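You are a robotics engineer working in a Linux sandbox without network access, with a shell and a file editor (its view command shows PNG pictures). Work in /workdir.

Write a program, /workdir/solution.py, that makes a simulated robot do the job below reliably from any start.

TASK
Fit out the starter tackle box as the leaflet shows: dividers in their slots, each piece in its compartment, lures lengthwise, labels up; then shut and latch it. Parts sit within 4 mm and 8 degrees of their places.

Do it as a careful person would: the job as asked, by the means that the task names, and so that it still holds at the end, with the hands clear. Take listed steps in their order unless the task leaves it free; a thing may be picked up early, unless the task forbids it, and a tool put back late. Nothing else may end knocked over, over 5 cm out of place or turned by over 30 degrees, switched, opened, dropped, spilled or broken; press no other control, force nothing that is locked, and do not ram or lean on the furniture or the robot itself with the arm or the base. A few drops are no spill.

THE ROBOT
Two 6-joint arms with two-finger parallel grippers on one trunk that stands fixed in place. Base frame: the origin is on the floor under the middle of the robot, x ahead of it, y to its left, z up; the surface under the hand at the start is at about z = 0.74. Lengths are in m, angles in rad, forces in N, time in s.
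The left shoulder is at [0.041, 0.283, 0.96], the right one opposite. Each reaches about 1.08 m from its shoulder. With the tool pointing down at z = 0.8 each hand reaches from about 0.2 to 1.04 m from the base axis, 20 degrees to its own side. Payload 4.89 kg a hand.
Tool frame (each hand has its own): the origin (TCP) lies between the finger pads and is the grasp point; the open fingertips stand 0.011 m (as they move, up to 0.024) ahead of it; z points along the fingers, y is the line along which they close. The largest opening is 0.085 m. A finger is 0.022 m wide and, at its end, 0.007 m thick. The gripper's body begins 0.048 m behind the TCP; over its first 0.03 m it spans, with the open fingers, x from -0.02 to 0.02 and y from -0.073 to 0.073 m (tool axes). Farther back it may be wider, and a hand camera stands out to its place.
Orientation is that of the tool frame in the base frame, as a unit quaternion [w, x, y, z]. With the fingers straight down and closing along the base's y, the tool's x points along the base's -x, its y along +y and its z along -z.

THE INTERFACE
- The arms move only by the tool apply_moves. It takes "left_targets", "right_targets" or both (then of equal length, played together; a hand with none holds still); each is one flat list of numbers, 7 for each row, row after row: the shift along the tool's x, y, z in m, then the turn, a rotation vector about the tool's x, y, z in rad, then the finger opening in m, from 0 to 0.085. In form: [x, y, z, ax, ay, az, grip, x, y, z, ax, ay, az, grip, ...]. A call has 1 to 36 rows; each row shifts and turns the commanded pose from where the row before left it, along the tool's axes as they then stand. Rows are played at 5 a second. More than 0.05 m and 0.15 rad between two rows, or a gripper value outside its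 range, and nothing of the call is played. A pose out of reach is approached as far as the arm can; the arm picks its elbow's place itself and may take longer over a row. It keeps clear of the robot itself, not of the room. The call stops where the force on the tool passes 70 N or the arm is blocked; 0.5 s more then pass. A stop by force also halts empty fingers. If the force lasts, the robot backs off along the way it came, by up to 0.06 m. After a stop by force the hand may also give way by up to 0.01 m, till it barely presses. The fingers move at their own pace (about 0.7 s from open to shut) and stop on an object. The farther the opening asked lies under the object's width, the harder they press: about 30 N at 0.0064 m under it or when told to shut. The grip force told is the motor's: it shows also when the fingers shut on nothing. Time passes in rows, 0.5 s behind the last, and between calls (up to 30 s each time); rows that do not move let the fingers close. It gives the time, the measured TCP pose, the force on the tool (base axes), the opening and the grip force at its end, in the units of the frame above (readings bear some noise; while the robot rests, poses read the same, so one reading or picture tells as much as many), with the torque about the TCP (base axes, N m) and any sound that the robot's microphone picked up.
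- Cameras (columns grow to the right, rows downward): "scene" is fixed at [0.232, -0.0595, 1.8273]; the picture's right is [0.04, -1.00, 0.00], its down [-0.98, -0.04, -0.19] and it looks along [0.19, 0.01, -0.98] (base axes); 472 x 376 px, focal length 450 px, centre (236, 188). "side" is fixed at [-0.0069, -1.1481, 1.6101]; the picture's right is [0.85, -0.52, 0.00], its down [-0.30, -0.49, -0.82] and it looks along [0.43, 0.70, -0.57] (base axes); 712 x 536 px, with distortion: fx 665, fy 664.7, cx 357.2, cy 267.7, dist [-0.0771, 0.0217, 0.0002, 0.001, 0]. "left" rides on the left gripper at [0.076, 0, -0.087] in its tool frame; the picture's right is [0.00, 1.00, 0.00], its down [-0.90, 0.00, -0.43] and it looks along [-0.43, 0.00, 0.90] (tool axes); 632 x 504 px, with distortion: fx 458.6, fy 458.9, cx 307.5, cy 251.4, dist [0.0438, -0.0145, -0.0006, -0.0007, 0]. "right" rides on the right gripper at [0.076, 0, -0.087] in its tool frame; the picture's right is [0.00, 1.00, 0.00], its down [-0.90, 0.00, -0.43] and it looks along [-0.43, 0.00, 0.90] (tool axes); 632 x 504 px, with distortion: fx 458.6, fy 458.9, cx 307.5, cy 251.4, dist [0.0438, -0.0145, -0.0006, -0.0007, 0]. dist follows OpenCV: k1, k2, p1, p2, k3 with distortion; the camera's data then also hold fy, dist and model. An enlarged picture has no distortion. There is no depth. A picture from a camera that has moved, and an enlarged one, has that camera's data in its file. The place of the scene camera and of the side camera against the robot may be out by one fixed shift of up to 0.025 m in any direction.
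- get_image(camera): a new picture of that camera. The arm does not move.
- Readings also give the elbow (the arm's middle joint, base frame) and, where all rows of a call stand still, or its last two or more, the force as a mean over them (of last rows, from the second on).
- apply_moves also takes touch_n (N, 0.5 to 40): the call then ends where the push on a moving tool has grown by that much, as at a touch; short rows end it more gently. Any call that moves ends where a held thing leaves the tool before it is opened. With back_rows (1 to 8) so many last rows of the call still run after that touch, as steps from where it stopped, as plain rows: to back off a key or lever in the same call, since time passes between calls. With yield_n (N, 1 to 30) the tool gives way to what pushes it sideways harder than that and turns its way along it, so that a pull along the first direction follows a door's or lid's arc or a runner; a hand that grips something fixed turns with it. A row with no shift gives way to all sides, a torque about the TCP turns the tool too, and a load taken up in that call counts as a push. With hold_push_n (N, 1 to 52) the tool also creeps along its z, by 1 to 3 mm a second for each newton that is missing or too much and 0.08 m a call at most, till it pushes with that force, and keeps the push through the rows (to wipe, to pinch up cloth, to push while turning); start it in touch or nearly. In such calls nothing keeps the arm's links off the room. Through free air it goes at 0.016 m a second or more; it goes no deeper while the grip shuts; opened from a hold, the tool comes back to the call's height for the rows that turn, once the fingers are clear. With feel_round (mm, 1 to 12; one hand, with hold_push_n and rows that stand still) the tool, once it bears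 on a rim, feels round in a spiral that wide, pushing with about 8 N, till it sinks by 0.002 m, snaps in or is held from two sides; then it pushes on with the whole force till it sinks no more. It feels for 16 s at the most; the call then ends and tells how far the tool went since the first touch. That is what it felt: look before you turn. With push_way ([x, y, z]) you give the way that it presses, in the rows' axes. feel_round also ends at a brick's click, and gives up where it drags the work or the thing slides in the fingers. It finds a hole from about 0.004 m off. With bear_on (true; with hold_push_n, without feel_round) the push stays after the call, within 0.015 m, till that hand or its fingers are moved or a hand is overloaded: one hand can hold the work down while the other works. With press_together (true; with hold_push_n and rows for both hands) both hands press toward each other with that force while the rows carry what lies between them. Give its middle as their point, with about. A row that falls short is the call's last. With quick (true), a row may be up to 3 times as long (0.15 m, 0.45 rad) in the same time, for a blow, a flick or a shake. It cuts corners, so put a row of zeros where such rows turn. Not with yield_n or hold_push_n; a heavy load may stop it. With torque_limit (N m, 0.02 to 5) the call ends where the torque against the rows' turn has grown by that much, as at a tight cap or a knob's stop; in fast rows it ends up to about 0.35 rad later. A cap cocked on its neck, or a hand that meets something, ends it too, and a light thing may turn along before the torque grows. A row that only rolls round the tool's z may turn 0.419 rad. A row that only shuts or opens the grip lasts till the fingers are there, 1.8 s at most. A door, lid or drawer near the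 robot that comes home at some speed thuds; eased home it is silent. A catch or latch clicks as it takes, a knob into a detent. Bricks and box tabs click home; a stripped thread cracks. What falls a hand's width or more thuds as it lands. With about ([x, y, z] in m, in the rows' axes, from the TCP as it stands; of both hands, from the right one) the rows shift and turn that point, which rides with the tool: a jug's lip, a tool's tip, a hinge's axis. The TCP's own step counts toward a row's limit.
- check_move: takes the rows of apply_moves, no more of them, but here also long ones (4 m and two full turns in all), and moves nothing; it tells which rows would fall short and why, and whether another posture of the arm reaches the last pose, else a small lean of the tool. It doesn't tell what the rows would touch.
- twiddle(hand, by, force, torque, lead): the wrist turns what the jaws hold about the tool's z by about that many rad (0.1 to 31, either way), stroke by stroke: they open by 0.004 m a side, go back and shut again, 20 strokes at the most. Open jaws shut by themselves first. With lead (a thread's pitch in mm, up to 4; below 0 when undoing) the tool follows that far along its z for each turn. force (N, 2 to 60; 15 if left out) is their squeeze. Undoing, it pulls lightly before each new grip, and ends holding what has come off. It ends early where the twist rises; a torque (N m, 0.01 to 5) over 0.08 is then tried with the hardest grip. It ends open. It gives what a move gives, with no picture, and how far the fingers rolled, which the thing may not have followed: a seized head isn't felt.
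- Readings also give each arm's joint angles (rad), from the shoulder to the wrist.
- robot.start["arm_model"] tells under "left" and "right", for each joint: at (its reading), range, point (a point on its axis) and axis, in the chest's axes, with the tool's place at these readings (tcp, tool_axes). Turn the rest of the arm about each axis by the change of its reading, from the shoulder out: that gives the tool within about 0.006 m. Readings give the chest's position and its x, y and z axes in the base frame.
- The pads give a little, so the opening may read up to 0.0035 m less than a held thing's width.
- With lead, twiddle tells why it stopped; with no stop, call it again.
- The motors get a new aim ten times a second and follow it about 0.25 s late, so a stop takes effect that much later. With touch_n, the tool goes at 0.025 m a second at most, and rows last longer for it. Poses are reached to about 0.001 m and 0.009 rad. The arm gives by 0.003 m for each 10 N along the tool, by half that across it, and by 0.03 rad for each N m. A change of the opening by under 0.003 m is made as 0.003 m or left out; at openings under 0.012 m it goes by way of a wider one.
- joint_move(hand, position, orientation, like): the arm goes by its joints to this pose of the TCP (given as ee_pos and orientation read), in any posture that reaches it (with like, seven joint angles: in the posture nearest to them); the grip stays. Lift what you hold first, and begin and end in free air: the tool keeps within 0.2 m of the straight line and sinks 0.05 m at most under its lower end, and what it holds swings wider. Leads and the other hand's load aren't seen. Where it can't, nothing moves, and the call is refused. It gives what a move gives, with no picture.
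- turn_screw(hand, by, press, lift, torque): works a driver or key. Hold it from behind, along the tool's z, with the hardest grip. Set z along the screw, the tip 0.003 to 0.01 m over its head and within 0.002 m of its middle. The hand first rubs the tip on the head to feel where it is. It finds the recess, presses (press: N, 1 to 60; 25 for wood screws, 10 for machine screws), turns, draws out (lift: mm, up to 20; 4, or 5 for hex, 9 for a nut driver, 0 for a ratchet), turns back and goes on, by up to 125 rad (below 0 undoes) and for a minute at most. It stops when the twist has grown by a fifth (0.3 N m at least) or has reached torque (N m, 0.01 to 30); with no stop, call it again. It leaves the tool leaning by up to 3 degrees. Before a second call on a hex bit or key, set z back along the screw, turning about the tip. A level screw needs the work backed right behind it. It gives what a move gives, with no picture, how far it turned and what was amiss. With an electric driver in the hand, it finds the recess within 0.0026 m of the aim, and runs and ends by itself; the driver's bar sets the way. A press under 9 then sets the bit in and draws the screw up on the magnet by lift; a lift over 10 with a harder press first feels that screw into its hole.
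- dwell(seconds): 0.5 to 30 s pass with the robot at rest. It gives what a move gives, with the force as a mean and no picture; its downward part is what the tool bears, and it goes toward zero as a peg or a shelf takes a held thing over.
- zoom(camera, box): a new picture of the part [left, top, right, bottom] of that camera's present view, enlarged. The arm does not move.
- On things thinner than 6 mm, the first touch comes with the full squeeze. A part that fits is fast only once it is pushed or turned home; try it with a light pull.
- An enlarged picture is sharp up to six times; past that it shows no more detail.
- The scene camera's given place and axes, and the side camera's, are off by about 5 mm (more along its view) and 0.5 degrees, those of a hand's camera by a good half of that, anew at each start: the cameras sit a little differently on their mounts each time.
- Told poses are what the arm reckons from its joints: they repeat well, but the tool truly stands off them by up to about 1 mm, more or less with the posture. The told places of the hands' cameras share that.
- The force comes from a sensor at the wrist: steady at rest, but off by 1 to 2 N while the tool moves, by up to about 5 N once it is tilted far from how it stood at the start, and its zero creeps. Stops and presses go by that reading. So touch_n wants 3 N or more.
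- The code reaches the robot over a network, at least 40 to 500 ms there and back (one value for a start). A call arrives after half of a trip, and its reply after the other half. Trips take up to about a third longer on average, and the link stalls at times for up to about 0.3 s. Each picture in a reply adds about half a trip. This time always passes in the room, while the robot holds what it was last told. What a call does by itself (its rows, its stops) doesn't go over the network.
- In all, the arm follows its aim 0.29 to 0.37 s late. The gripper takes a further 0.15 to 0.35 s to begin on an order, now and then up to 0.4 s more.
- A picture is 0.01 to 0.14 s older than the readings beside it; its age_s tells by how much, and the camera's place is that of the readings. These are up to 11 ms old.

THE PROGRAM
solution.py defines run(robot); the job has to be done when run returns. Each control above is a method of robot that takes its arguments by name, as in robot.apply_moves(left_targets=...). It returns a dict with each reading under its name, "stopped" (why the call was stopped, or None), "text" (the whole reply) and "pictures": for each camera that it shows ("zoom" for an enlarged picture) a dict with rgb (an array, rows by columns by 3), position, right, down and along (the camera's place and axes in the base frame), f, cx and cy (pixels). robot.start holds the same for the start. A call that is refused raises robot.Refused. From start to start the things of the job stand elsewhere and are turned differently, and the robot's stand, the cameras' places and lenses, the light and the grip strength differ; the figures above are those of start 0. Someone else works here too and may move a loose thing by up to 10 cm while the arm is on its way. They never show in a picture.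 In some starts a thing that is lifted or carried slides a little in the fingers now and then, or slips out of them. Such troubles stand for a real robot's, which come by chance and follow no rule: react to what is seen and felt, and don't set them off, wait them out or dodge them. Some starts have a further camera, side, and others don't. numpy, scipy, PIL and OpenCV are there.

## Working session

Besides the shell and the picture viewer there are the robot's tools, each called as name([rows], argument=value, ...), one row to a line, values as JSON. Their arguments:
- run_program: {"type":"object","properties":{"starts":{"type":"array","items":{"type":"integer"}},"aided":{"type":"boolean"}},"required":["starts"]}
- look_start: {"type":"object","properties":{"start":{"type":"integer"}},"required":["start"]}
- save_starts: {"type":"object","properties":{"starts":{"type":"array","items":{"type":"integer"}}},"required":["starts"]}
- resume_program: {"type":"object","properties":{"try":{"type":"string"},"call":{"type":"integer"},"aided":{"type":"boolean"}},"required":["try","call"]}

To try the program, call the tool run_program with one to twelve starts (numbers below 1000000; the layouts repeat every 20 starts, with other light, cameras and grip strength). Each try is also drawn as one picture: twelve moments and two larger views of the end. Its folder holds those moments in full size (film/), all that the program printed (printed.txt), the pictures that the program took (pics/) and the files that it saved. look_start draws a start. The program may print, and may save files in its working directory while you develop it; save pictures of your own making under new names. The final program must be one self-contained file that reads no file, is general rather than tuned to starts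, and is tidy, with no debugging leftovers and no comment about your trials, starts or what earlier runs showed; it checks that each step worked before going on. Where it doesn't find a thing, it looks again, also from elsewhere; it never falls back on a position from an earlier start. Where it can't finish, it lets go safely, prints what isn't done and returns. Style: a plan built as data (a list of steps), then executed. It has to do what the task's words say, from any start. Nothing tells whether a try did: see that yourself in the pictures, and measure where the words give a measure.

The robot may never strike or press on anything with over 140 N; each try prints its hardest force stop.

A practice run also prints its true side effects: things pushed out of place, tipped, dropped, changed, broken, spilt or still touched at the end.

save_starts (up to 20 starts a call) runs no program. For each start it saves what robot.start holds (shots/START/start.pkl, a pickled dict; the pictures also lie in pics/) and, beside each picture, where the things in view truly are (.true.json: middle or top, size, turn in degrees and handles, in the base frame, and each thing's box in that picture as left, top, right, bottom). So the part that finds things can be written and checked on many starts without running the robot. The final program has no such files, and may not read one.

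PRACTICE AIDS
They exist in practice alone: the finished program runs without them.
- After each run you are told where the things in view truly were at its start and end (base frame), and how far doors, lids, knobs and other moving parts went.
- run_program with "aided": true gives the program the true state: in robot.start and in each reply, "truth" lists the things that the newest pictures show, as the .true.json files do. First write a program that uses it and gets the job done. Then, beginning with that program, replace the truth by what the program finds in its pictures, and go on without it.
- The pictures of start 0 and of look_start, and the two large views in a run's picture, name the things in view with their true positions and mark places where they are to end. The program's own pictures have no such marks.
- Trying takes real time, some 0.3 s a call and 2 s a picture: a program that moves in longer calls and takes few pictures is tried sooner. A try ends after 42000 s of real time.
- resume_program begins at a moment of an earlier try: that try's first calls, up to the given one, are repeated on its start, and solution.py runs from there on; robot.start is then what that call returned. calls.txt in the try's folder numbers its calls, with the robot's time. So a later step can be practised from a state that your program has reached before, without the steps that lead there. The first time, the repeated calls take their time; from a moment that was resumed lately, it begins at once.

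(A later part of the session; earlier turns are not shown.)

View /tmp/end.png

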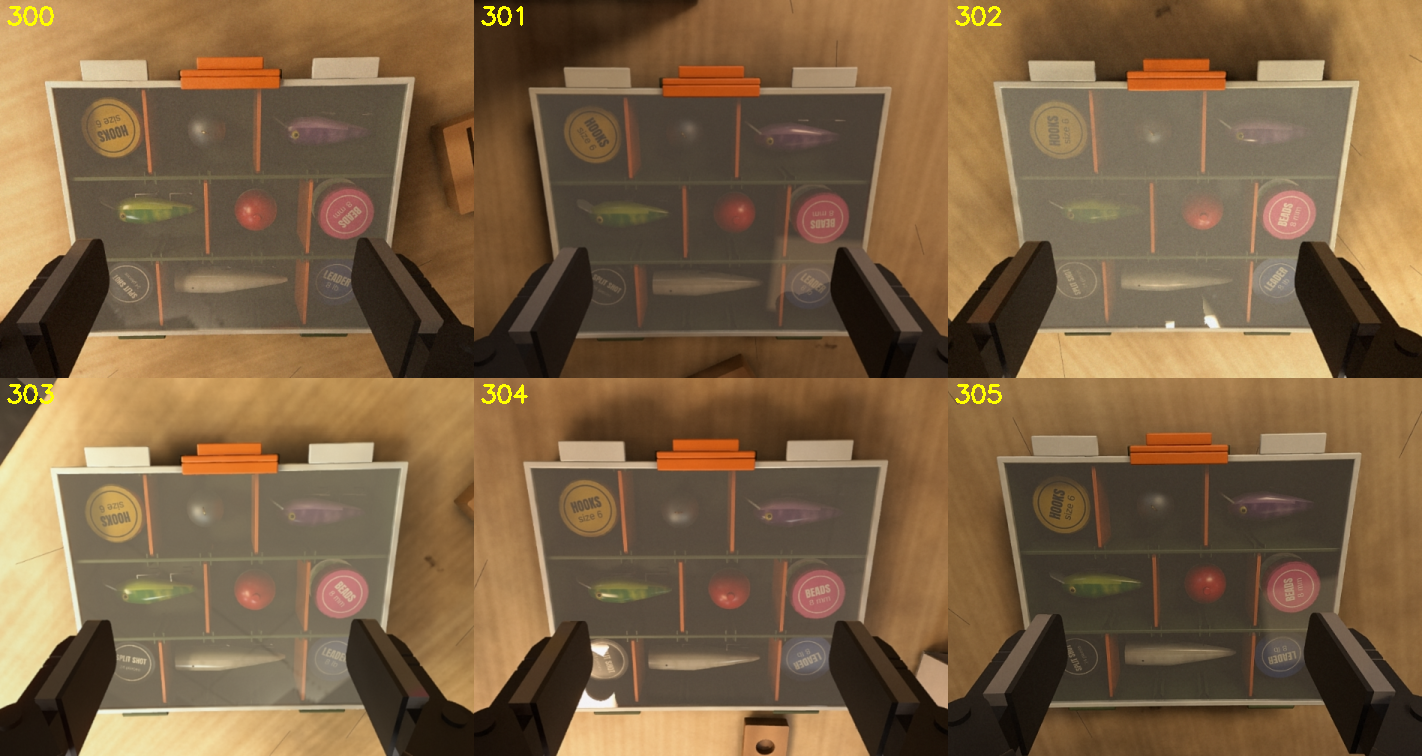

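run_program(starts=[306,307,308,309,310,311,312])

```text
start 306: the program ran to its end; ended at 1257 s after 574 calls; force stops 0; side effects: none; picture: runs/042_start306/film.png
truly, at the start (base frame, m): starter tackle box middle [0.516, -0.012, 0.76], turned 17.0 degrees; divider middle [0.594, 0.352, 0.762], turned -94.0 degrees; divider middle [0.592, 0.318, 0.762], turned -94.0 degrees; divider middle [0.59, 0.284, 0.762], turned -94.0 degrees; divider middle [0.588, 0.25, 0.762], turned -94.0 degrees; divider middle [0.586, 0.216, 0.762], turned -94.0 degrees; divider middle [0.584, 0.182, 0.762], turned -94.0 degrees; leader spool middle [0.425, 0.318, 0.749], turned 143.0 degrees; popper middle [0.432, -0.244, 0.749], turned 97.0 degrees; split shot tin middle [0.326, 0.099, 0.75], turned 137.0 degrees; bead jar middle [0.448, 0.169, 0.754], turned -31.0 degrees; bobber middle [0.696, -0.138, 0.756], turned -173.0 degrees; crankbait middle [0.675, -0.291, 0.748], turned 41.0 degrees; crankbait middle [0.341, -0.003, 0.748], turned -106.0 degrees; cannonball sinker middle [0.324, -0.216, 0.753], turned -46.0 degrees; hook tin middle [0.74, 0.112, 0.75], turned 159.0 degrees
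truly, at the end (base frame, m): starter tackle box middle [0.522, 0.0, 0.76], turned 19.0 degrees; divider middle [0.45, 0.04, 0.761], turned -161.0 degrees; divider middle [0.554, 0.075, 0.761], turned -161.0 degrees; divider middle [0.469, -0.018, 0.761], turned -161.0 degrees; divider middle [0.538, 0.006, 0.761], turned -161.0 degrees; divider middle [0.524, -0.064, 0.761], turned -161.0 degrees; divider middle [0.594, -0.04, 0.761], turned -161.0 degrees; leader spool middle [0.423, 0.03, 0.753], turned -127.0 degrees; popper middle [0.502, 0.057, 0.753], turned 18.0 degrees; split shot tin middle [0.58, 0.084, 0.754], turned -118.0 degrees; bead jar middle [0.443, -0.026, 0.758], turned -37.0 degrees; bobber middle [0.505, -0.007, 0.76], turned 115.0 degrees; crankbait middle [0.583, 0.02, 0.752], turned 19.0 degrees; crankbait middle [0.479, -0.078, 0.752], turned 18.0 degrees; cannonball sinker middle [0.559, -0.052, 0.757], turned -118.0 degrees; hook tin middle [0.619, -0.03, 0.754], turned 150.0 degrees
stow leader spool: the left hand did not get there: stopped in row 10 (left hand): the held thing left the tool; the commanded pose is now the measured one
stow leader spool: the leader spool has slipped out
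stow green crankbait: the green crankbait is no longer where it was
stow sinker: the right hand did not get there: stopped in row 6 (right hand): the held thing left the tool; the commanded pose is now the measured one
stow sinker: the sinker has slipped out
The box is fitted out, shut and latched.

start 307: the program ran to its end; ended at 447 s after 176 calls; force stops 0; side effects: none; picture: runs/042_start307/film.png
truly, at the start (base frame, m): starter tackle box middle [0.582, -0.009, 0.76], turned -49.0 degrees; divider middle [0.796, 0.288, 0.762], turned -86.0 degrees; divider middle [0.799, 0.254, 0.762], turned -86.0 degrees; divider middle [0.802, 0.22, 0.762], turned -86.0 degrees; divider middle [0.804, 0.186, 0.762], turned -86.0 degrees; divider middle [0.807, 0.152, 0.762], turned -86.0 degrees; divider middle [0.809, 0.118, 0.762], turned -86.0 degrees; leader spool middle [0.461, 0.283, 0.749], turned -138.0 degrees; popper middle [0.521, -0.383, 0.749], turned 36.0 degrees; split shot tin middle [0.691, 0.317, 0.75], turned -82.0 degrees; bead jar middle [0.607, 0.274, 0.754], turned 137.0 degrees; bobber middle [0.577, -0.301, 0.756], turned -27.0 degrees; crankbait middle [0.79, -0.18, 0.748], turned 3.0 degrees; crankbait middle [0.615, -0.204, 0.748], turned -17.0 degrees; cannonball sinker middle [0.49, -0.191, 0.753], turned 29.0 degrees; hook tin middle [0.521, 0.436, 0.75], turned -152.0 degrees
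truly, at the end (base frame, m): starter tackle box middle [0.573, -0.017, 0.76], turned -48.0 degrees; divider middle [0.581, 0.064, 0.761], turned -47.0 degrees; divider middle [0.656, -0.017, 0.761], turned -48.0 degrees; divider middle [0.536, 0.024, 0.761], turned -48.0 degrees; divider middle [0.804, 0.185, 0.762], turned -86.0 degrees; divider middle [0.516, -0.045, 0.761], turned -48.0 degrees; divider middle [0.566, -0.099, 0.761], turned -48.0 degrees; leader spool middle [0.461, 0.283, 0.749], turned -138.0 degrees; popper middle [0.521, -0.383, 0.749], turned 36.0 degrees; split shot tin middle [0.691, 0.317, 0.75], turned -82.0 degrees; bead jar middle [0.607, 0.274, 0.754], turned 137.0 degrees; bobber middle [0.577, -0.301, 0.756], turned -27.0 degrees; crankbait middle [0.79, -0.18, 0.748], turned 3.0 degrees; crankbait middle [0.615, -0.204, 0.748], turned -17.0 degrees; cannonball sinker middle [0.49, -0.191, 0.753], turned 29.0 degrees; hook tin middle [0.521, 0.436, 0.75], turned -152.0 degrees
stow divider 4: no clear way for the left hand
stow divider 4: no clear way for the left hand
stow divider 4: no clear way for the left hand
stow divider 4: no clear way for the left hand
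stow divider 4: no clear way for the left hand
stow divider 4: no clear way for the left hand
stow divider 4: no clear way for the left hand
stow divider 4: no clear way for the left hand
stow divider 4: no clear way for the left hand
stow divider 4: no clear way for the left hand
stow divider 4: no clear way for the left hand
stow divider 4: no clear way for the left hand
stow divider 4: no clear way for the left hand
stow divider 4: no clear way for the left hand
stow divider 4: no clear way for the left hand
stow divider 4: no clear way for the left hand
stow divider 4: no clear way for the left hand
stow divider 4: no clear way for the left hand
Not done: stow divider 4, stow leader spool, stow split shot tin, stow bead jar, stow hook tin, stow popper, stow green crankbait, stow purple crankbait, stow bobber, stow sinker, shut lid, latch

start 308: the program ran to its end; ended at 861 s after 480 calls; force stops 0; side effects: none; picture: runs/042_start308/film.png
truly, at the start (base frame, m): starter tackle box middle [0.436, 0.058, 0.76], turned -106.0 degrees; divider middle [0.571, 0.398, 0.762], turned -90.0 degrees; divider middle [0.571, 0.364, 0.762], turned -90.0 degrees; divider middle [0.571, 0.33, 0.762], turned -90.0 degrees; divider middle [0.571, 0.296, 0.762], turned -90.0 degrees; divider middle [0.571, 0.262, 0.762], turned -90.0 degrees; divider middle [0.571, 0.228, 0.762], turned -90.0 degrees; leader spool middle [0.417, 0.328, 0.749], turned 39.0 degrees; popper middle [0.517, -0.164, 0.749], turned 17.0 degrees; split shot tin middle [0.738, 0.303, 0.75], turned 121.0 degrees; bead jar middle [0.679, 0.431, 0.754], turned -138.0 degrees; bobber middle [0.338, -0.154, 0.756], turned 75.0 degrees; crankbait middle [0.726, -0.023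, 0.748], turned -175.0 degrees; crankbait middle [0.432, -0.325, 0.748], turned 137.0 degrees; cannonball sinker middle [0.602, -0.34, 0.753], turned -78.0 degrees; hook tin middle [0.565, 0.508, 0.75], turned -136.0 degrees
truly, at the end (base frame, m): starter tackle box middle [0.44, 0.055, 0.76], turned -106.0 degrees; divider middle [0.514, 0.091, 0.761], turned -106.0 degrees; divider middle [0.483, -0.014, 0.761], turned -106.0 degrees; divider middle [0.455, 0.108, 0.761], turned -106.0 degrees; divider middle [0.435, 0.038, 0.761], turned -106.0 degrees; divider middle [0.386, 0.089, 0.761], turned -106.0 degrees; divider middle [0.366, 0.02, 0.761], turned -106.0 degrees; leader spool middle [0.521, 0.118, 0.753], turned 25.0 degrees; popper middle [0.498, 0.038, 0.753], turned -106.0 degrees; split shot tin middle [0.475, -0.04, 0.754], turned 109.0 degrees; bead jar middle [0.463, 0.133, 0.758], turned -124.0 degrees; bobber middle [0.445, 0.073, 0.76], turned 57.0 degrees; crankbait middle [0.422, -0.008, 0.752], turned -106.0 degrees; crankbait middle [0.4, 0.134, 0.752], turned -107.0 degrees; cannonball sinker middle [0.375, 0.056, 0.757], turned -93.0 degrees; hook tin middle [0.358, -0.008, 0.754], turned -122.0 degrees
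stow leader spool: the leader spool is no longer where it was
The box is fitted out, shut and latched.

start 309: the program ran to its end; ended at 958 s after 481 calls; force stops 0; side effects: none; picture: runs/042_start309/film.png
truly, at the start (base frame, m): starter tackle box middle [0.553, -0.103, 0.76], turned 63.0 degrees; divider middle [0.67, 0.251, 0.762], turned -68.0 degrees; divider middle [0.683, 0.22, 0.762], turned -68.0 degrees; divider middle [0.696, 0.188, 0.762], turned -68.0 degrees; divider middle [0.708, 0.157, 0.762], turned -68.0 degrees; divider middle [0.721, 0.125, 0.762], turned -68.0 degrees; divider middle [0.734, 0.094, 0.762], turned -68.0 degrees; leader spool middle [0.464, 0.223, 0.749], turned 125.0 degrees; popper middle [0.405, -0.389, 0.749], turned -81.0 degrees; split shot tin middle [0.544, 0.174, 0.75], turned 144.0 degrees; bead jar middle [0.494, 0.089, 0.754], turned -70.0 degrees; bobber middle [0.431, -0.282, 0.756], turned 37.0 degrees; crankbait middle [0.481, -0.4, 0.748], turned 86.0 degrees; crankbait middle [0.431, -0.483, 0.748], turned 168.0 degrees; cannonball sinker middle [0.714, -0.46, 0.753], turned -6.0 degrees; hook tin middle [0.549, 0.287, 0.75], turned -43.0 degrees
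truly, at the end (base frame, m): starter tackle box middle [0.55, -0.104, 0.76], turned 62.0 degrees; divider middle [0.47, -0.124, 0.761], turned -118.0 degrees; divider middle [0.522, -0.027, 0.761], turned -118.0 degrees; divider middle [0.523, -0.153, 0.761], turned -118.0 degrees; divider middle [0.559, -0.088, 0.761], turned -118.0 degrees; divider middle [0.595, -0.149, 0.761], turned -118.0 degrees; divider middle [0.63, -0.085, 0.761], turned -118.0 degrees; leader spool middle [0.457, -0.148, 0.753], turned 95.0 degrees; popper middle [0.496, -0.074, 0.753], turned 60.0 degrees; split shot tin middle [0.536, -0.002, 0.754], turned 120.0 degrees; bead jar middle [0.512, -0.177, 0.758], turned -59.0 degrees; bobber middle [0.542, -0.12, 0.76], turned 7.0 degrees; crankbait middle [0.58, -0.047, 0.752], turned 61.0 degrees; crankbait middle [0.573, -0.19, 0.752], turned 62.0 degrees; cannonball sinker middle [0.614, -0.116, 0.757], turned -33.0 degrees; hook tin middle [0.642, -0.06, 0.754], turned -39.0 degrees
The box is fitted out, shut and latched.

start 310: the program ran to its end; ended at 1158 s after 563 calls; force stops 0; side effects: none; picture: runs/042_start310/film.png
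truly, at the start (base frame, m): starter tackle box middle [0.54, 0.023, 0.76], turned -167.0 degrees; divider middle [0.63, 0.355, 0.762], turned -90.0 degrees; divider middle [0.63, 0.321, 0.762], turned -90.0 degrees; divider middle [0.63, 0.287, 0.762], turned -90.0 degrees; divider middle [0.63, 0.253, 0.762], turned -90.0 degrees; divider middle [0.63, 0.219, 0.762], turned -90.0 degrees; divider middle [0.63, 0.185, 0.762], turned -90.0 degrees; leader spool middle [0.795, 0.145, 0.749], turned -46.0 degrees; popper middle [0.55, -0.15, 0.749], turned 166.0 degrees; split shot tin middle [0.473, 0.236, 0.75], turned 141.0 degrees; bead jar middle [0.731, 0.425, 0.754], turned 80.0 degrees; bobber middle [0.507, -0.385, 0.756], turned 35.0 degrees; crankbait middle [0.57, -0.319, 0.748], turned -26.0 degrees; crankbait middle [0.731, -0.332, 0.748], turned -15.0 degrees; cannonball sinker middle [0.689, -0.127, 0.753], turned -4.0 degrees; hook tin middle [0.721, 0.343, 0.75], turned 103.0 degrees
truly, at the end (base frame, m): starter tackle box middle [0.554, 0.018, 0.76], turned -167.0 degrees; divider middle [0.622, -0.029, 0.761], turned -167.0 degrees; divider middle [0.515, -0.054, 0.761], turned -167.0 degrees; divider middle [0.608, 0.031, 0.761], turned -167.0 degrees; divider middle [0.537, 0.014, 0.761], turned -167.0 degrees; divider middle [0.558, 0.082, 0.761], turned -167.0 degrees; divider middle [0.487, 0.065, 0.761], turned -167.0 degrees; leader spool middle [0.649, -0.022, 0.753], turned -124.0 degrees; popper middle [0.567, -0.042, 0.753], turned -167.0 degrees; split shot tin middle [0.488, -0.06, 0.754], turned 69.0 degrees; bead jar middle [0.634, 0.037, 0.758], turned 91.0 degrees; bobber middle [0.571, 0.022, 0.76], turned -71.0 degrees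; crankbait middle [0.493, 0.003, 0.752], turned -167.0 degrees; crankbait middle [0.602, 0.092, 0.752], turned -168.0 degrees; cannonball sinker middle [0.523, 0.072, 0.757], turned -78.0 degrees; hook tin middle [0.46, 0.059, 0.754], turned 172.0 degrees
stow hook tin: the hook tin is no longer where it was
stow popper: the popper lies the other way round
stow green crankbait: the right hand did not get there: stopped in row 11 (right hand): the held thing left the tool; the commanded pose is now the measured one
stow green crankbait: the green crankbait does not go into its place
The box is fitted out, shut and latched.

start 311: the program ran to its end; ended at 967 s after 509 calls; force stops 0; side effects: none; picture: runs/042_start311/film.png
truly, at the start (base frame, m): starter tackle box middle [0.67, -0.047, 0.76], turned -108.0 degrees; divider middle [0.732, 0.353, 0.762], turned -99.0 degrees; divider middle [0.726, 0.319, 0.762], turned -99.0 degrees; divider middle [0.721, 0.286, 0.762], turned -99.0 degrees; divider middle [0.715, 0.252, 0.762], turned -99.0 degrees; divider middle [0.71, 0.219, 0.762], turned -99.0 degrees; divider middle [0.704, 0.185, 0.762], turned -99.0 degrees; leader spool middle [0.95, 0.263, 0.749], turned 123.0 degrees; popper middle [0.543, -0.254, 0.749], turned -86.0 degrees; split shot tin middle [0.61, 0.319, 0.75], turned -12.0 degrees; bead jar middle [0.483, 0.129, 0.754], turned 79.0 degrees; bobber middle [0.66, -0.385, 0.756], turned 149.0 degrees; crankbait middle [0.555, -0.403, 0.748], turned -92.0 degrees; crankbait middle [0.858, -0.283, 0.748], turned 105.0 degrees; cannonball sinker middle [0.682, -0.258, 0.753], turned 165.0 degrees; hook tin middle [0.564, 0.408, 0.75], turned -51.0 degrees
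truly, at the end (base frame, m): starter tackle box middle [0.672, -0.051, 0.76], turned -109.0 degrees; divider middle [0.748, -0.018, 0.761], turned -109.0 degrees; divider middle [0.712, -0.123, 0.761], turned -109.0 degrees; divider middle [0.689, 0.001, 0.761], turned -109.0 degrees; divider middle [0.666, -0.068, 0.761], turned -109.0 degrees; divider middle [0.619, -0.014, 0.761], turned -109.0 degrees; divider middle [0.596, -0.084, 0.761], turned -109.0 degrees; leader spool middle [0.755, 0.008, 0.753], turned 109.0 degrees; popper middle [0.728, -0.07, 0.753], turned -109.0 degrees; split shot tin middle [0.702, -0.148, 0.754], turned -27.0 degrees; bead jar middle [0.697, 0.027, 0.758], turned 92.0 degrees; bobber middle [0.678, -0.034, 0.76], turned 98.0 degrees; crankbait middle [0.652, -0.111, 0.752], turned -108.0 degrees; crankbait middle [0.634, 0.03, 0.752], turned -108.0 degrees; cannonball sinker middle [0.608, -0.05, 0.757], turned 155.0 degrees; hook tin middle [0.588, -0.109, 0.754], turned -28.0 degrees
stow popper: the popper is no longer where it was
The box is fitted out, shut and latched.

start 312: the program ran to its end; ended at 1034 s after 518 calls; force stops 0; side effects: none; picture: runs/042_start312/film.png
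truly, at the start (base frame, m): starter tackle box middle [0.549, -0.091, 0.76], turned 79.0 degrees; divider middle [0.515, 0.27, 0.762], turned -95.0 degrees; divider middle [0.512, 0.237, 0.762], turned -95.0 degrees; divider middle [0.509, 0.203, 0.762], turned -95.0 degrees; divider middle [0.505, 0.169, 0.762], turned -95.0 degrees; divider middle [0.502, 0.135, 0.762], turned -95.0 degrees; divider middle [0.499, 0.101, 0.762], turned -95.0 degrees; leader spool middle [0.344, 0.258, 0.749], turned 172.0 degrees; popper middle [0.31, -0.475, 0.749], turned -141.0 degrees; split shot tin middle [0.521, 0.388, 0.75], turned 22.0 degrees; bead jar middle [0.716, 0.258, 0.754], turned 123.0 degrees; bobber middle [0.414, -0.288, 0.756], turned 162.0 degrees; crankbait middle [0.34, -0.32, 0.748], turned 138.0 degrees; crankbait middle [0.458, -0.417, 0.748], turned 105.0 degrees; cannonball sinker middle [0.348, -0.171, 0.753], turned 95.0 degrees; hook tin middle [0.644, 0.12, 0.75], turned -35.0 degrees
truly, at the end (base frame, m): starter tackle box middle [0.546, -0.095, 0.76], turned 79.0 degrees; divider middle [0.475, -0.137, 0.761], turned -101.0 degrees; divider middle [0.497, -0.03, 0.761], turned -101.0 degrees; divider middle [0.535, -0.15, 0.761], turned -101.0 degrees; divider middle [0.55, -0.078, 0.761], turned -102.0 degrees; divider middle [0.602, -0.125, 0.761], turned -102.0 degrees; divider middle [0.617, -0.054, 0.761], turned -101.0 degrees; leader spool middle [0.469, -0.163, 0.753], turned 157.0 degrees; popper middle [0.486, -0.084, 0.753], turned 75.0 degrees; split shot tin middle [0.503, -0.001, 0.754], turned 11.0 degrees; bead jar middle [0.53, -0.175, 0.758], turned 113.0 degrees; bobber middle [0.542, -0.114, 0.76], turned 150.0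 degrees; crankbait middle [0.559, -0.031, 0.752], turned 78.0 degrees; crankbait middle [0.594, -0.171, 0.752], turned 78.0 degrees; cannonball sinker middle [0.609, -0.089, 0.757], turned 84.0 degrees; hook tin middle [0.622, -0.027, 0.754], turned -45.0 degrees
stow popper: the right hand cannot take the popper to its place
The box is fitted out, shut and latched.
```

```bash
cd /workdir && python3 dev/judge.py <<'EOF'
306 522 0 760 19;450 40 761 -161;554 75 761 -161;469 -18 761 -161;538 6 761 -161;524 -64 761 -161;594 -40 761 -161;423 30 753 -127;502 57 753 18;580 84 754 -118;443 -26 758 -37;505 -7 760 115;583 20 752 19;479 -78 752 18;559 -52 757 -118;619 -30 754 150
308 440 55 760 -106;514 91 761 -106;483 -14 761 -106;455 108 761 -106;435 38 761 -106;386 89 761 -106;366 20 761 -106;521 118 753 25;498 38 753 -106;475 -40 754 109;463 133 758 -124;445 73 760 57;422 -8 752 -106;400 134 752 -107;375 56 757 -93;358 -8 754 -122
309 550 -104 760 62;470 -124 761 -118;522 -27 761 -118;523 -153 761 -118;559 -88 761 -118;595 -149 761 -118;630 -85 761 -118;457 -148 753 95;496 -74 753 60;536 -2 754 120;512 -177 758 -59;542 -120 760 7;580 -47 752 61;573 -190 752 62;614 -116 757 -33;642 -60 754 -39
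310 554 18 760 -167;622 -29 761 -167;515 -54 761 -167;608 31 761 -167;537 14 761 -167;558 82 761 -167;487 65 761 -167;649 -22 753 -124;567 -42 753 -167;488 -60 754 69;634 37 758 91;571 22 760 -71;493 3 752 -167;602 92 752 -168;523 72 757 -78;460 59 754 172
311 672 -51 760 -109;748 -18 761 -109;712 -123 761 -109;689 1 761 -109;666 -68 761 -109;619 -14 761 -109;596 -84 761 -109;755 8 753 109;728 -70 753 -109;702 -148 754 -27;697 27 758 92;678 -34 760 98;652 -111 752 -108;634 30 752 -108;608 -50 757 155;588 -109 754 -28
312 546 -95 760 79;475 -137 761 -101;497 -30 761 -101;535 -150 761 -101;550 -78 761 -102;602 -125 761 -102;617 -54 761 -101;469 -163 753 157;486 -84 753 75;503 -1 754 11;530 -175 758 113;542 -114 760 150;559 -31 752 78;594 -171 752 78;609 -89 757 84;622 -27 754 -45
EOF
cat src/30_motion.py src/44_job.py
```

```text
306 dividers max 1.3 mm 0 deg z {761} | pieces purple 1.9 leader 1.4 hook t 1.3 | lures 1 deg dz 0
308 dividers max 0.7 mm 0 deg z {761} | pieces sinker 2.1 split  1.5 bead j 1.4 | lures 1 deg dz 0
309 dividers max 1.3 mm 0 deg z {761} | pieces sinker 1.8 bead j 1.2 popper 1.1 | lures 2 deg dz 0
310 dividers max 0.8 mm 0 deg z {761} | pieces green  1.7 sinker 1.4 popper 1.2 | lures 1 deg dz 0
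311 dividers max 1.0 mm 0 deg z {761} | pieces popper 1.9 split  1.7 bead j 1.3 | lures 1 deg dz 0
312 dividers max 1.3 mm 1 deg z {761} | pieces purple 1.3 leader 1.2 bobber 1.2 | lures 4 deg dz 0
# ---------------------------------------------------------------- motion

NO_LOAD = np.zeros((0, 4))


class Arms:
    """Moves the hands through tool poses and keeps track of where they were told to be."""

    def __init__(self, robot):
        self.robot, self.reading = robot, robot.start
        self.aim = {hand: self.measured(hand) for hand in HANDS}
        self.grip = {hand: min(0.085, self.gap(hand)) for hand in HANDS}
        self.load = dict.fromkeys(HANDS, NO_LOAD)

    def measured(self, hand):
        w, x, y, z = self.reading[hand + "_orientation"]
        axes = Rotation.from_quat([x, y, z, w]).as_matrix()
        return unwound(hand, pose_of(self.reading[hand + "_ee_pos"], axes))

    def gap(self, hand):
        return max(0.0, self.reading[hand + "_finger_gap"])

    def holds(self, hand):
        return self.gap(hand) > 0.0012 and self.reading[hand + "_finger_force"] > 6

    def force(self, hand):
        return np.array(self.reading[hand + "_wrist_force"])

    def shape(self, hand, poses, opening=None):
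        """Room to the arm's limits, and the balls of the links and of the hand with its load.
        Opened wider, the hand has none."""
        room, _, links = arm_shape(hand, poses)
        opening = max(self.gap(hand), self.grip[hand]) if opening is None else opening
        load = self.load[hand] if opening < self.gap(hand) + 0.001 else NO_LOAD
        return room, links, placed(np.r_[hand_shape(opening), load], poses)

    def clearance(self, hand, poses, blocks, opening=None, partner=None):
        """Least distance, for each pose, to the blocks and to the other arm (at `partner`,
        if given); negative where the pose is out of reach."""
        poses = np.atleast_2d(poses)
        other = other_hand(hand)
        room, links, tool = self.shape(hand, poses, opening)
        balls = np.concatenate([links, tool], 1)
        partner = self.aim[other] if partner is None else partner
        others = np.concatenate(self.shape(other, partner[None])[1:], 1)[0]
        gaps = [gap_to_block(balls, block) for block in blocks]
        gaps.append(gap_between(balls[:, balls[0, :, 3] > 0.006], others[others[:, 3] > 0.006]))
        gaps.append(gap_between(tool[:, :7], links[:, :14]) - 0.01)
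        gaps.append(tool[..., 0].min(1) - 0.19)
        return np.where(room > 0, np.min(gaps, axis=0), room - 0.1)

    def play(self, paths, grips=None, rest=0, **options):
        """Plays the hands' poses, a row each, then `rest` still rows. A grip is one opening
        or one for each pose. Tells why it stopped, if it did."""
        count = max(len(path) for path in paths.values()) + rest
        rows = {}
        for hand, path in paths.items():
            track = np.array([self.aim[hand], *path, *[path[-1]] * (count - len(path))])
            axes = tool_axes(track)
            shifts = np.einsum("nji,nj->ni", axes[:-1], np.diff(track[:, :3], axis=0))
            turns = Rotation.from_matrix(axes[:-1].transpose(0, 2, 1) @ axes[1:]).as_rotvec()
            openings = np.atleast_1d((grips or {}).get(hand, self.grip[hand]))
            self.grip[hand] = float(openings[-1])
            rows[hand] = np.c_[shifts, turns, np.pad(openings, (0, count - len(openings)), "edge")]
        for first in range(0, count, 36):
            targets = {hand + "_targets": rows[hand][first:first + 36].ravel().tolist()
                       for hand in rows}
            self.reading = self.robot.apply_moves(**targets, **options)
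            if self.reading["stopped"]:
                break
        for hand, path in paths.items():
            self.settle(hand, path[-1])
        return self.reading["stopped"]

    def settle(self, hand, goal):
        """After a stop, or short of the goal, the aim is where the tool has got to."""
        here = self.measured(hand)
        here[5] = goal[5] + wrap(here[5] - goal[5]) if abs(wrap(here[5] - goal[5])) < 1 else here[5]
        pressing = np.linalg.norm(self.force(hand)) > 4 and not self.reading["stopped"]
        self.aim[hand] = np.array(goal)
        if self.reading["stopped"] or np.linalg.norm((here - goal)[:3]) > (0.015 if pressing else 0.003):
            self.aim[hand][:3] = here[:3]
        if np.linalg.norm((here - goal)[3:]) > (0.1 if pressing else 0.02):
            self.aim[hand][3:] = here[3:]

    def line(self, hand, *goals, step=0.048, swing=0.145, grip=None, rest=0, **options):
        """Straight through the goals. Tells why it stopped, if it did."""
        path = between([self.aim[hand], *goals], step, swing)
        return self.play({hand: path}, None if grip is None else {hand: grip}, rest, **options)

    def set_grip(self, hand, opening):
        self.line(hand, self.aim[hand], grip=float(np.clip(opening, 0, 0.085)))

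    def rise(self, hand, height, **options):
        return self.line(hand, moved(self.aim[hand], [0, 0, height]), **options)

    def feel_in(self, hand):
        """Presses down and feels round until what the hand holds sinks in."""
        still = [0, 0, 0, 0, 0, 0, self.grip[hand]]
        self.reading = self.robot.apply_moves(**{hand + "_targets": still * 2}, hold_push_n=8, feel_round=3,
                                              push_way=(-tool_axes(self.aim[hand])[2]).tolist())
        self.aim[hand][:3] = self.measured(hand)[:3]

    def route(self, hand, goal, blocks, opening=None, partner=None):
        """The shortest of some simple ways to the goal that keeps clear of everything."""
        start, goal = self.aim[hand], unwound(hand, goal)
        ends = self.clearance(hand, np.array([start, goal]), blocks, opening, partner)
        if ends[1] < 0:
            return None

        def at(tool, z):
            return np.r_[tool[:2], max(z, tool[2]), tool[3:]]

        def upright(tool):
            return np.r_[tool[:3], 0, 0, tool[5]]

        ways = [[start, goal]]
        for z in (0.88, 0.93, 0.98, 1.04, 1.10, 1.16):
            a, b = at(start, z), at(goal, z)
            ways += [[start, a, b, goal], [start, a, goal], [start, b, goal]]
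            for x, y in product((0.42, 0.58), (-0.1, -0.3)):
                hub = np.r_[x, y * mirror(hand)[1], z, 0, 0]
                ways += [[start, a, np.r_[hub, (a[5] + b[5]) / 2], b, goal],
                         [start, a, np.r_[hub, a[5]], np.r_[hub, b[5]], b, goal]]
            a, b = backed(start, 0.06), backed(goal, 0.06)
            ways.append([start, a, at(upright(a), z), at(upright(b), z), b, goal])
        ways.sort(key=lambda way: len(between(way)))
        for wanted in (0.03, 0.012, 0.005):
            for way in ways:
                track = between(way, 0.02, 0.1)
                near = np.linalg.norm((track[:, None] - [start, goal]) * [1, 1, 1, 0.1, 0.1, 0.1],
                                      axis=2)
                need = np.minimum(wanted, (ends - 0.002 + 0.15 * near).min(1))
                if (self.clearance(hand, track, blocks, opening, partner) >= need).all():
                    return way
        return None

    def travel(self, hand, goal, blocks, grip, rest, near):
        opening = max(self.gap(hand), grip or 0)
        way = self.route(hand, goal, blocks, opening)
        if way is None:
            raise Trouble(f"no clear way for the {hand} hand")
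        stopped = self.line(hand, *way[1:], grip=grip, rest=rest)
        if stopped or np.linalg.norm((self.aim[hand] - way[-1])[:3]) > near:
            raise Trouble(f"the {hand} hand did not get there: {stopped}")


def other_hand(hand):
    return HANDS[hand == "left"]


# ---------------------------------------------------------------- picking parts up

class Picking(LidWork):
    """`grasp` tells what a hand holds, and `load` how that was picked. `misses` lists the
    grasps and checks that have failed on parts as they lie now."""

    def __init__(self, robot):
        super().__init__(robot)
        self.grasp = self.load = None
        self.misses = []

    def ways(self, name):
        return ways_to_hold(self.parts[name], self.seen[name])

    def over(self, grasp, rise):
        """A pose on the way out from a grasp: straight off the part first, then straight up."""
        shape, frame = self.ways(grasp.name)[grasp.way]
        off = rise if shape.kind == "divider" else min(rise, shape.depth + 0.004)
        tool = grasp_pose(shape, frame, grasp.turn, grasp.lean)
        return unwound(grasp.hand, moved(tool, off * frame.axes[:, 2] + (rise - off) * UP))

    # ------------------------------------------------------------ choosing a grasp

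    def room(self, hand, poses, blocks, opening, partner=None):
        """How clear the hand is in all the poses, of things and of its own limits."""
        partner = PARK[other_hand(hand)] if partner is None else partner
        gap = self.arms.clearance(hand, poses, blocks, opening, partner).min()
        return min(gap, 0.02, 0.13 * arm_shape(hand, poses)[0].min())

    def grasp_room(self, grasp, opening=None, with_route=False):
        """How clear the hand is on its way down to a part, by default with the least opening.
        There is no room at all if the part would be lifted against something."""
        name, hand, frame = grasp.name, grasp.hand, self.seen[grasp.name]
        opening = opening or self.openings(grasp)[-1]
        poses = np.array([self.over(grasp, rise) for rise in (0, 0.035, HOVER)])
        partner = fork_track(self.box, grasp.fork, [grasp.lid])[0][0] if grasp.fork else PARK[other_hand(hand)]
        if with_route and not self.arms.route(hand, poses[-1], self.blocks(lid=grasp.lid), opening, partner):
            return -1.0
        rising = placed(load_shape(PARTS[name], frame, poses[0]), stacked(poses[0], *np.linspace(0.01, HOVER, 5)))
        overhead = [block for block in self.blocks(lid=grasp.lid) if block.name in ("lid", "leaflet")]
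        if min(gap_to_block(rising, block).min() for block in overhead) < 0.002:
            return -1.0
        # Beside a wall of the box the fingers may pass more closely.
        if self.box.covers(frame.origin, BOX_HALF + 0.01):
            return 0.002 + self.room(hand, poses, self.solids(name, "table", lid=grasp.lid), opening, partner)
        left_out = name, "table", "rack" if self.in_rack(frame) else None
        return self.room(hand, poses, self.blocks(*left_out, lid=grasp.lid), opening, partner)

    def openings(self, grasp):
        """Openings for the way down to a part, from the usual one to the least."""
        shape, frame = self.ways(grasp.name)[grasp.way]
        return np.linspace(open_width(shape), shape.width + (0.004 if self.in_box(frame) else 0.008), 4)

    def opening(self, grasp):
        """The widest opening that leaves ample room, or nearly as much as the least one does."""
        wanted = min(0.009, self.grasp_room(grasp) - 0.001)
        return next(opening for opening in self.openings(grasp) if self.grasp_room(grasp, opening) >= wanted)

    def release_rooms(self, grasp):
        """How clear the hand is over the part's place, for each turn that it may have there."""
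        part, rooms = PARTS[grasp.name], {}
        blocks = self.blocks(grasp.name, "table", "box", "latch", lid=LID_OPEN)
        for turn_by in place_turns(part, grasp.turn, grasp.lean):
            tool = grasp_pose(part, self.place(grasp.name), turn_by, grasp.lean)
            rooms[turn_by] = self.room(grasp.hand, stacked(tool, 0.025, 0.05, 0.11), blocks, release_width(part))
        return rooms

    def placing_grasps(self, name):
        """The grasps with which a part can be put into its place, and their merits."""
        options = []
        for hand, lean in product(HANDS, LEANS):
            grasps = [Grasp(name, hand, turn_by, lean) for turn_by in grasp_turns(PARTS[name])]
            rooms = [max(self.release_rooms(grasp).values(), default=0) for grasp in grasps[:2]]
            options += [(room - 0.07 * abs(lean), grasp) for grasp, room in zip(grasps, cycle(rooms)) if room > 0.002]
        return options

    def best_grasp(self, options, least_room):
        """The best option with that much room, if any; the other hand holds the lid away if it must."""
        for angle in (None, *np.radians([60, 45, 30])):
            grasps = options
            if angle:
                forks = {hand: self.forks([other_hand(hand)], angle)[:4] for hand in HANDS}
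                grasps = [(merit, grasp._replace(fork=fork, lid=angle))
                          for merit, grasp in options for fork in forks[grasp.hand]]
            rated = [(self.grasp_room(grasp), merit, grasp) for merit, grasp in grasps]
            rated.sort(key=lambda entry: -entry[0] - entry[1])
            for grasp in [grasp for room, _, grasp in rated if room > least_room][:8]:
                if self.grasp_room(grasp, with_route=True):
                    return grasp
        return None

    def passing_grasps(self, name, able):
        """The grasps that merely lift a part, and their merits; the hands `able` can place it."""
        options = []
        for way, (shape, frame) in enumerate(self.ways(name)):
            merit = -0.02 * way - 0.12 * abs(frame.axes[2, 1])
            for hand, lean, turn_by in product(HANDS, LEANS, grasp_turns(shape)):
                placer = hand if shape.remedy == SET_ASIDE else other_hand(hand)
                grasp = Grasp(name, hand, turn_by, lean, way)
                options.append((merit + 0.04 * (placer in able) - 0.07 * abs(lean), grasp))
        return options

    def choose_grasp(self, name, least_rooms):
        """A grasp that takes a part to its place, or else one that only lifts it; else None."""
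        shape, frame = self.ways(name)[0]
        placing = self.placing_grasps(name)
        passing = self.passing_grasps(name, {grasp.hand for _, grasp in placing})
        for options, least_room in product((passing,) if shape.remedy else (placing, passing), least_rooms):
            options = [(merit - 0.01 * frame.xy[1] * mirror(grasp.hand)[1] - 0.02 * self.misses.count(grasp[:5]), grasp)
                       for merit, grasp in options]
            grasp = self.best_grasp(options, least_room)
            if grasp:
                return grasp
        return None

    # ------------------------------------------------------------ taking hold

    def aim_at(self, grasp, reach):
        """Corrects the pose of an upright part from where the hand is, unless the box's walls
        are in the way. One that has fallen, or been searched for twice, need not show from here."""
        name, before = grasp.name, self.seen[grasp.name]
        if not before.upright or self.in_box(before):
            return
        excused = name in self.fallen or self.searches[name] > 1
        if not self.locate(name, [self.picture(grasp.hand)], before, reach) and not excused:
            self.arms.line(grasp.hand, self.over(grasp, HOVER))
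            if name in DIVIDERS and name not in self.last_seen:
                self.seek_rack()
            self.lose(name, self.seen[name])
            raise Trouble(f"the {name} is no longer where it was")
        if abs(wrap(self.seen[name].yaw - before.yaw)) > 0.5 and PARTS[name].kind == "lure":
            raise Trouble(f"the {name} lies the other way round")

    def close_in(self, grasp):
        """Brings the open fingers to just over a part. A divider shows best from the side."""
        hand, (shape, frame) = grasp.hand, self.ways(grasp.name)[grasp.way]
        down, offsets = self.over(grasp, 0), product((-0.03, 0), (0.03, -0.03)) if shape.kind == "divider" else ()
        lookout = self.first_clear(hand, [moved(down, tool_axes(down) @ [*offset, -HOVER]) for offset in offsets])
        self.go(hand, self.over(grasp, HOVER) if lookout is None else lookout, grip=self.opening(grasp))
        self.aim_at(grasp, 0.014)
        top = max(shape.height + 0.006, (RIM + 0.004 - frame.level) * self.in_box(frame), 0.015)
        above = top - tip_height(shape)
        self.arms.line(hand, self.over(grasp, 0.05), self.over(grasp, above), rest=2)
        if shape.kind != "divider":
            self.aim_at(grasp, 0.005)
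            self.arms.line(hand, self.over(grasp, above))

    def take_hold(self, grasp, shape):
        """Lowers the fingers round a part and shuts them; tells whether they are on it."""
        arms, hand, down = self.arms, grasp.hand, self.over(grasp, 0)
        opening, slack = arms.grip[hand], 0.006 if shape.kind in ("plate", "wheel", "pinch") else 0.002
        stopped = arms.line(hand, self.over(grasp, shape.depth + 0.004), down, step=0.005, touch_n=4)
        if stopped and arms.aim[hand][2] > down[2] + slack:
            return False
        arms.set_grip(hand, shut_width(shape))
        if arms.holds(hand) and arms.gap(hand) < shape.width + 0.004:
            return True
        arms.set_grip(hand, opening)
        return False

    def pick(self, grasp):
        arms, name, hand = self.arms, grasp.name, grasp.hand
        if grasp.fork:
            self.hold_lid(grasp.lid, grasp.fork)
        self.park(other_hand(hand))
        self.close_in(grasp)
        (shape, _), frame = self.ways(name)[grasp.way], self.seen[name]
        off, lifted, hover = (self.over(grasp, rise) for rise in (shape.depth + 0.004, 0.025, HOVER))
        held, tool = self.take_hold(grasp, shape), arms.measured(hand)
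        if held and not arms.line(hand, off, lifted, step=0.008):
            arms.line(hand, hover, step=0.02, rest=1)
        if held and arms.holds(hand):
            self.lose(name, frame)
            # In the box a divider shows too little to be held exactly enough for its slot.
            roughly = shape.kind == "divider" and self.in_box(frame)
            self.take_load(grasp, Load(shape._replace(remedy=SET_ASIDE) if roughly else shape, frame, tool))
            self.lay_lid_back()
            return
        arms.line(hand, hover, step=0.012)
        if shape.remedy or not held:
            self.misses.append(grasp[:5])
        # A divider that slips in the rack most likely stands there still.
        in_slot = held and name in DIVIDERS and frame.upright and self.in_rack(frame)
        self.lose(name, frame, fallen=not in_slot)
        if in_slot:
            self.seen[name] = frame
        raise Trouble(f"the {name} has not come along" if held else f"the fingers missed the {name}")

    def forget_misses(self, name):
        self.misses = [miss for miss in self.misses if miss[0] != name]

    def take_load(self, grasp, load):
        self.grasp, self.load = grasp, load
        self.arms.load[grasp.hand] = load_shape(PARTS[grasp.name], load.frame, load.tool)

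    def forget_load(self):
        self.arms.load[self.grasp.hand] = NO_LOAD
        self.forget_misses(self.grasp.name)
        self.grasp = self.load = None

    def check_load(self):
        """Notes it if the part is no longer between the fingers."""
        if self.grasp and not self.arms.holds(self.grasp.hand):
            name, hand = self.grasp[:2]
            below = Frame(*self.arms.aim[hand][:2], self.arms.aim[hand][5])
            self.lose(name, below.shifted(0, 0, 0, self.ground(below)), fallen=True)
            self.forget_load()
            raise Trouble(f"the {name} has slipped out")

    def free_spots(self):
        """Places on the table that are well clear of everything, from its middle outward."""
        points = self.table[0].world(grid(*self.table[1] - 0.07, 0.03, 0.02)).reshape(-1, 3)
        points = points[gap_to_blocks(points[:, None], self.blocks("table")) > 0.075]
        return sorted(points[:, :2], key=lambda point: np.hypot(point[0] - 0.5, point[1]))[:60]

    def set_aside(self):
        """Sets the held part down on a free spot, and sees how it has come to lie."""
        (name, hand, turn_by, lean), shape = self.grasp[:4], self.load.shape
        self.park(other_hand(hand))
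        for spot, yaw in product(self.free_spots(), ALL_ROUND[::3]):
            frame = Frame(*spot, yaw)
            above, down = stacked(unwound(hand, grasp_pose(shape, frame, turn_by, lean)), 0.06, 0)
            if self.first_clear(hand, [above]) is not None:
                self.go(hand, above)
                self.check_load()
                self.arms.line(hand, down, step=0.005, touch_n=4)
                self.arms.set_grip(hand, release_width(shape))
                self.forget_load()
                self.arms.rise(hand, 0.05, step=0.012)
                self.fallen.discard(name)
                self.lose(name, frame, fallen=bool(shape.remedy))
                self.examine(name, frame)
                return
        raise Trouble(f"there is no free spot for the {name}")

    # ------------------------------------------------------------ turning a fallen part up

    def choose_meeting(self):
        """The other hand's grasp, and the poses of both hands as it takes the held part over."""
        name, giver = self.grasp[:2]
        part, taker, blocks = PARTS[name], other_hand(giver), self.blocks()
        options = [(merit, grasp) for merit, grasp in self.placing_grasps(name) if grasp.hand == taker]
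        lean = max(options)[1].lean if options else 0
        best = (0.0, None)
        for frame in meeting_frames(part, taker):
            give = carried(self.load.tool, self.load.frame, frame)
            giving = self.room(giver, np.array([give, backed(give, 0.06)]), blocks, self.arms.gap(giver))
            for turn_by in grasp_turns(part) if giving > best[0] else ():
                take = grasp_pose(part, frame, turn_by, lean)
                poses = np.array([backed(take, distance) for distance in (0, 0.04, 0.08)])
                taking = self.room(taker, poses, blocks, open_width(part), give)
                merit = min(giving, taking) - 0.0005 * (np.hypot(*give[3:5]) ** 2 + np.hypot(*take[3:5]) ** 2)
                if merit > best[0]:
                    best = merit, (Grasp(name, taker, turn_by, lean), frame, give, take)
        return best[1]

    def see_held_divider(self, frame):
        """Where the divider between the two hands truly is."""
        pictures = [self.picture(hand) for hand in HANDS]
        found = polish(pictures, GLARING, fit_part(pictures, GLARING, frame, LOOSE)[0], LOOSE)
        return found if rating_of(pictures, GLARING, found) > 0.45 else frame

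    def hand_over(self):
        """The other hand takes the held part by its top, if the hands can meet."""
        arms, (name, giver) = self.arms, self.grasp[:2]
        arms.load[giver] = NO_LOAD
        self.load = self.load._replace(shape=self.load.shape._replace(remedy=SET_ASIDE))
        meeting = self.choose_meeting()
        if meeting is None:
            return
        grasp, frame, give, take = meeting
        part, taker = PARTS[name], grasp.hand
        self.park(taker)
        self.go(giver, give)
        self.go(taker, backed(take, 0.08), grip=open_width(part))
        self.check_load()
        if part is DIVIDER:
            frame = self.see_held_divider(frame)
        take = grasp_pose(part, frame, grasp.turn, grasp.lean)
        take[5] = arms.aim[taker][5] + wrap(take[5] - arms.aim[taker][5])
        arms.line(taker, backed(take, 0.06))
        if arms.line(taker, backed(take, 0.025), step=0.012) or arms.line(taker, take, step=0.005, touch_n=4):
            arms.line(taker, backed(take, 0.08), step=0.012)
            raise Trouble(f"the {taker} hand met something beside the {name}")
        arms.set_grip(taker, shut_width(part))
        if not arms.holds(taker):
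            arms.line(taker, backed(take, 0.08), step=0.012)
            raise Trouble(f"the {taker} hand has not got the {name}")
        arms.set_grip(giver, min(0.085, arms.gap(giver) + 0.02))
        arms.line(giver, backed(arms.aim[giver], 0.06), step=0.012)
        # A tin is not held exactly enough now to go straight into its compartment.
        self.take_load(grasp, Load(part if name in DIVIDERS else part._replace(remedy=SET_ASIDE), frame, take))
        self.park(giver)
```

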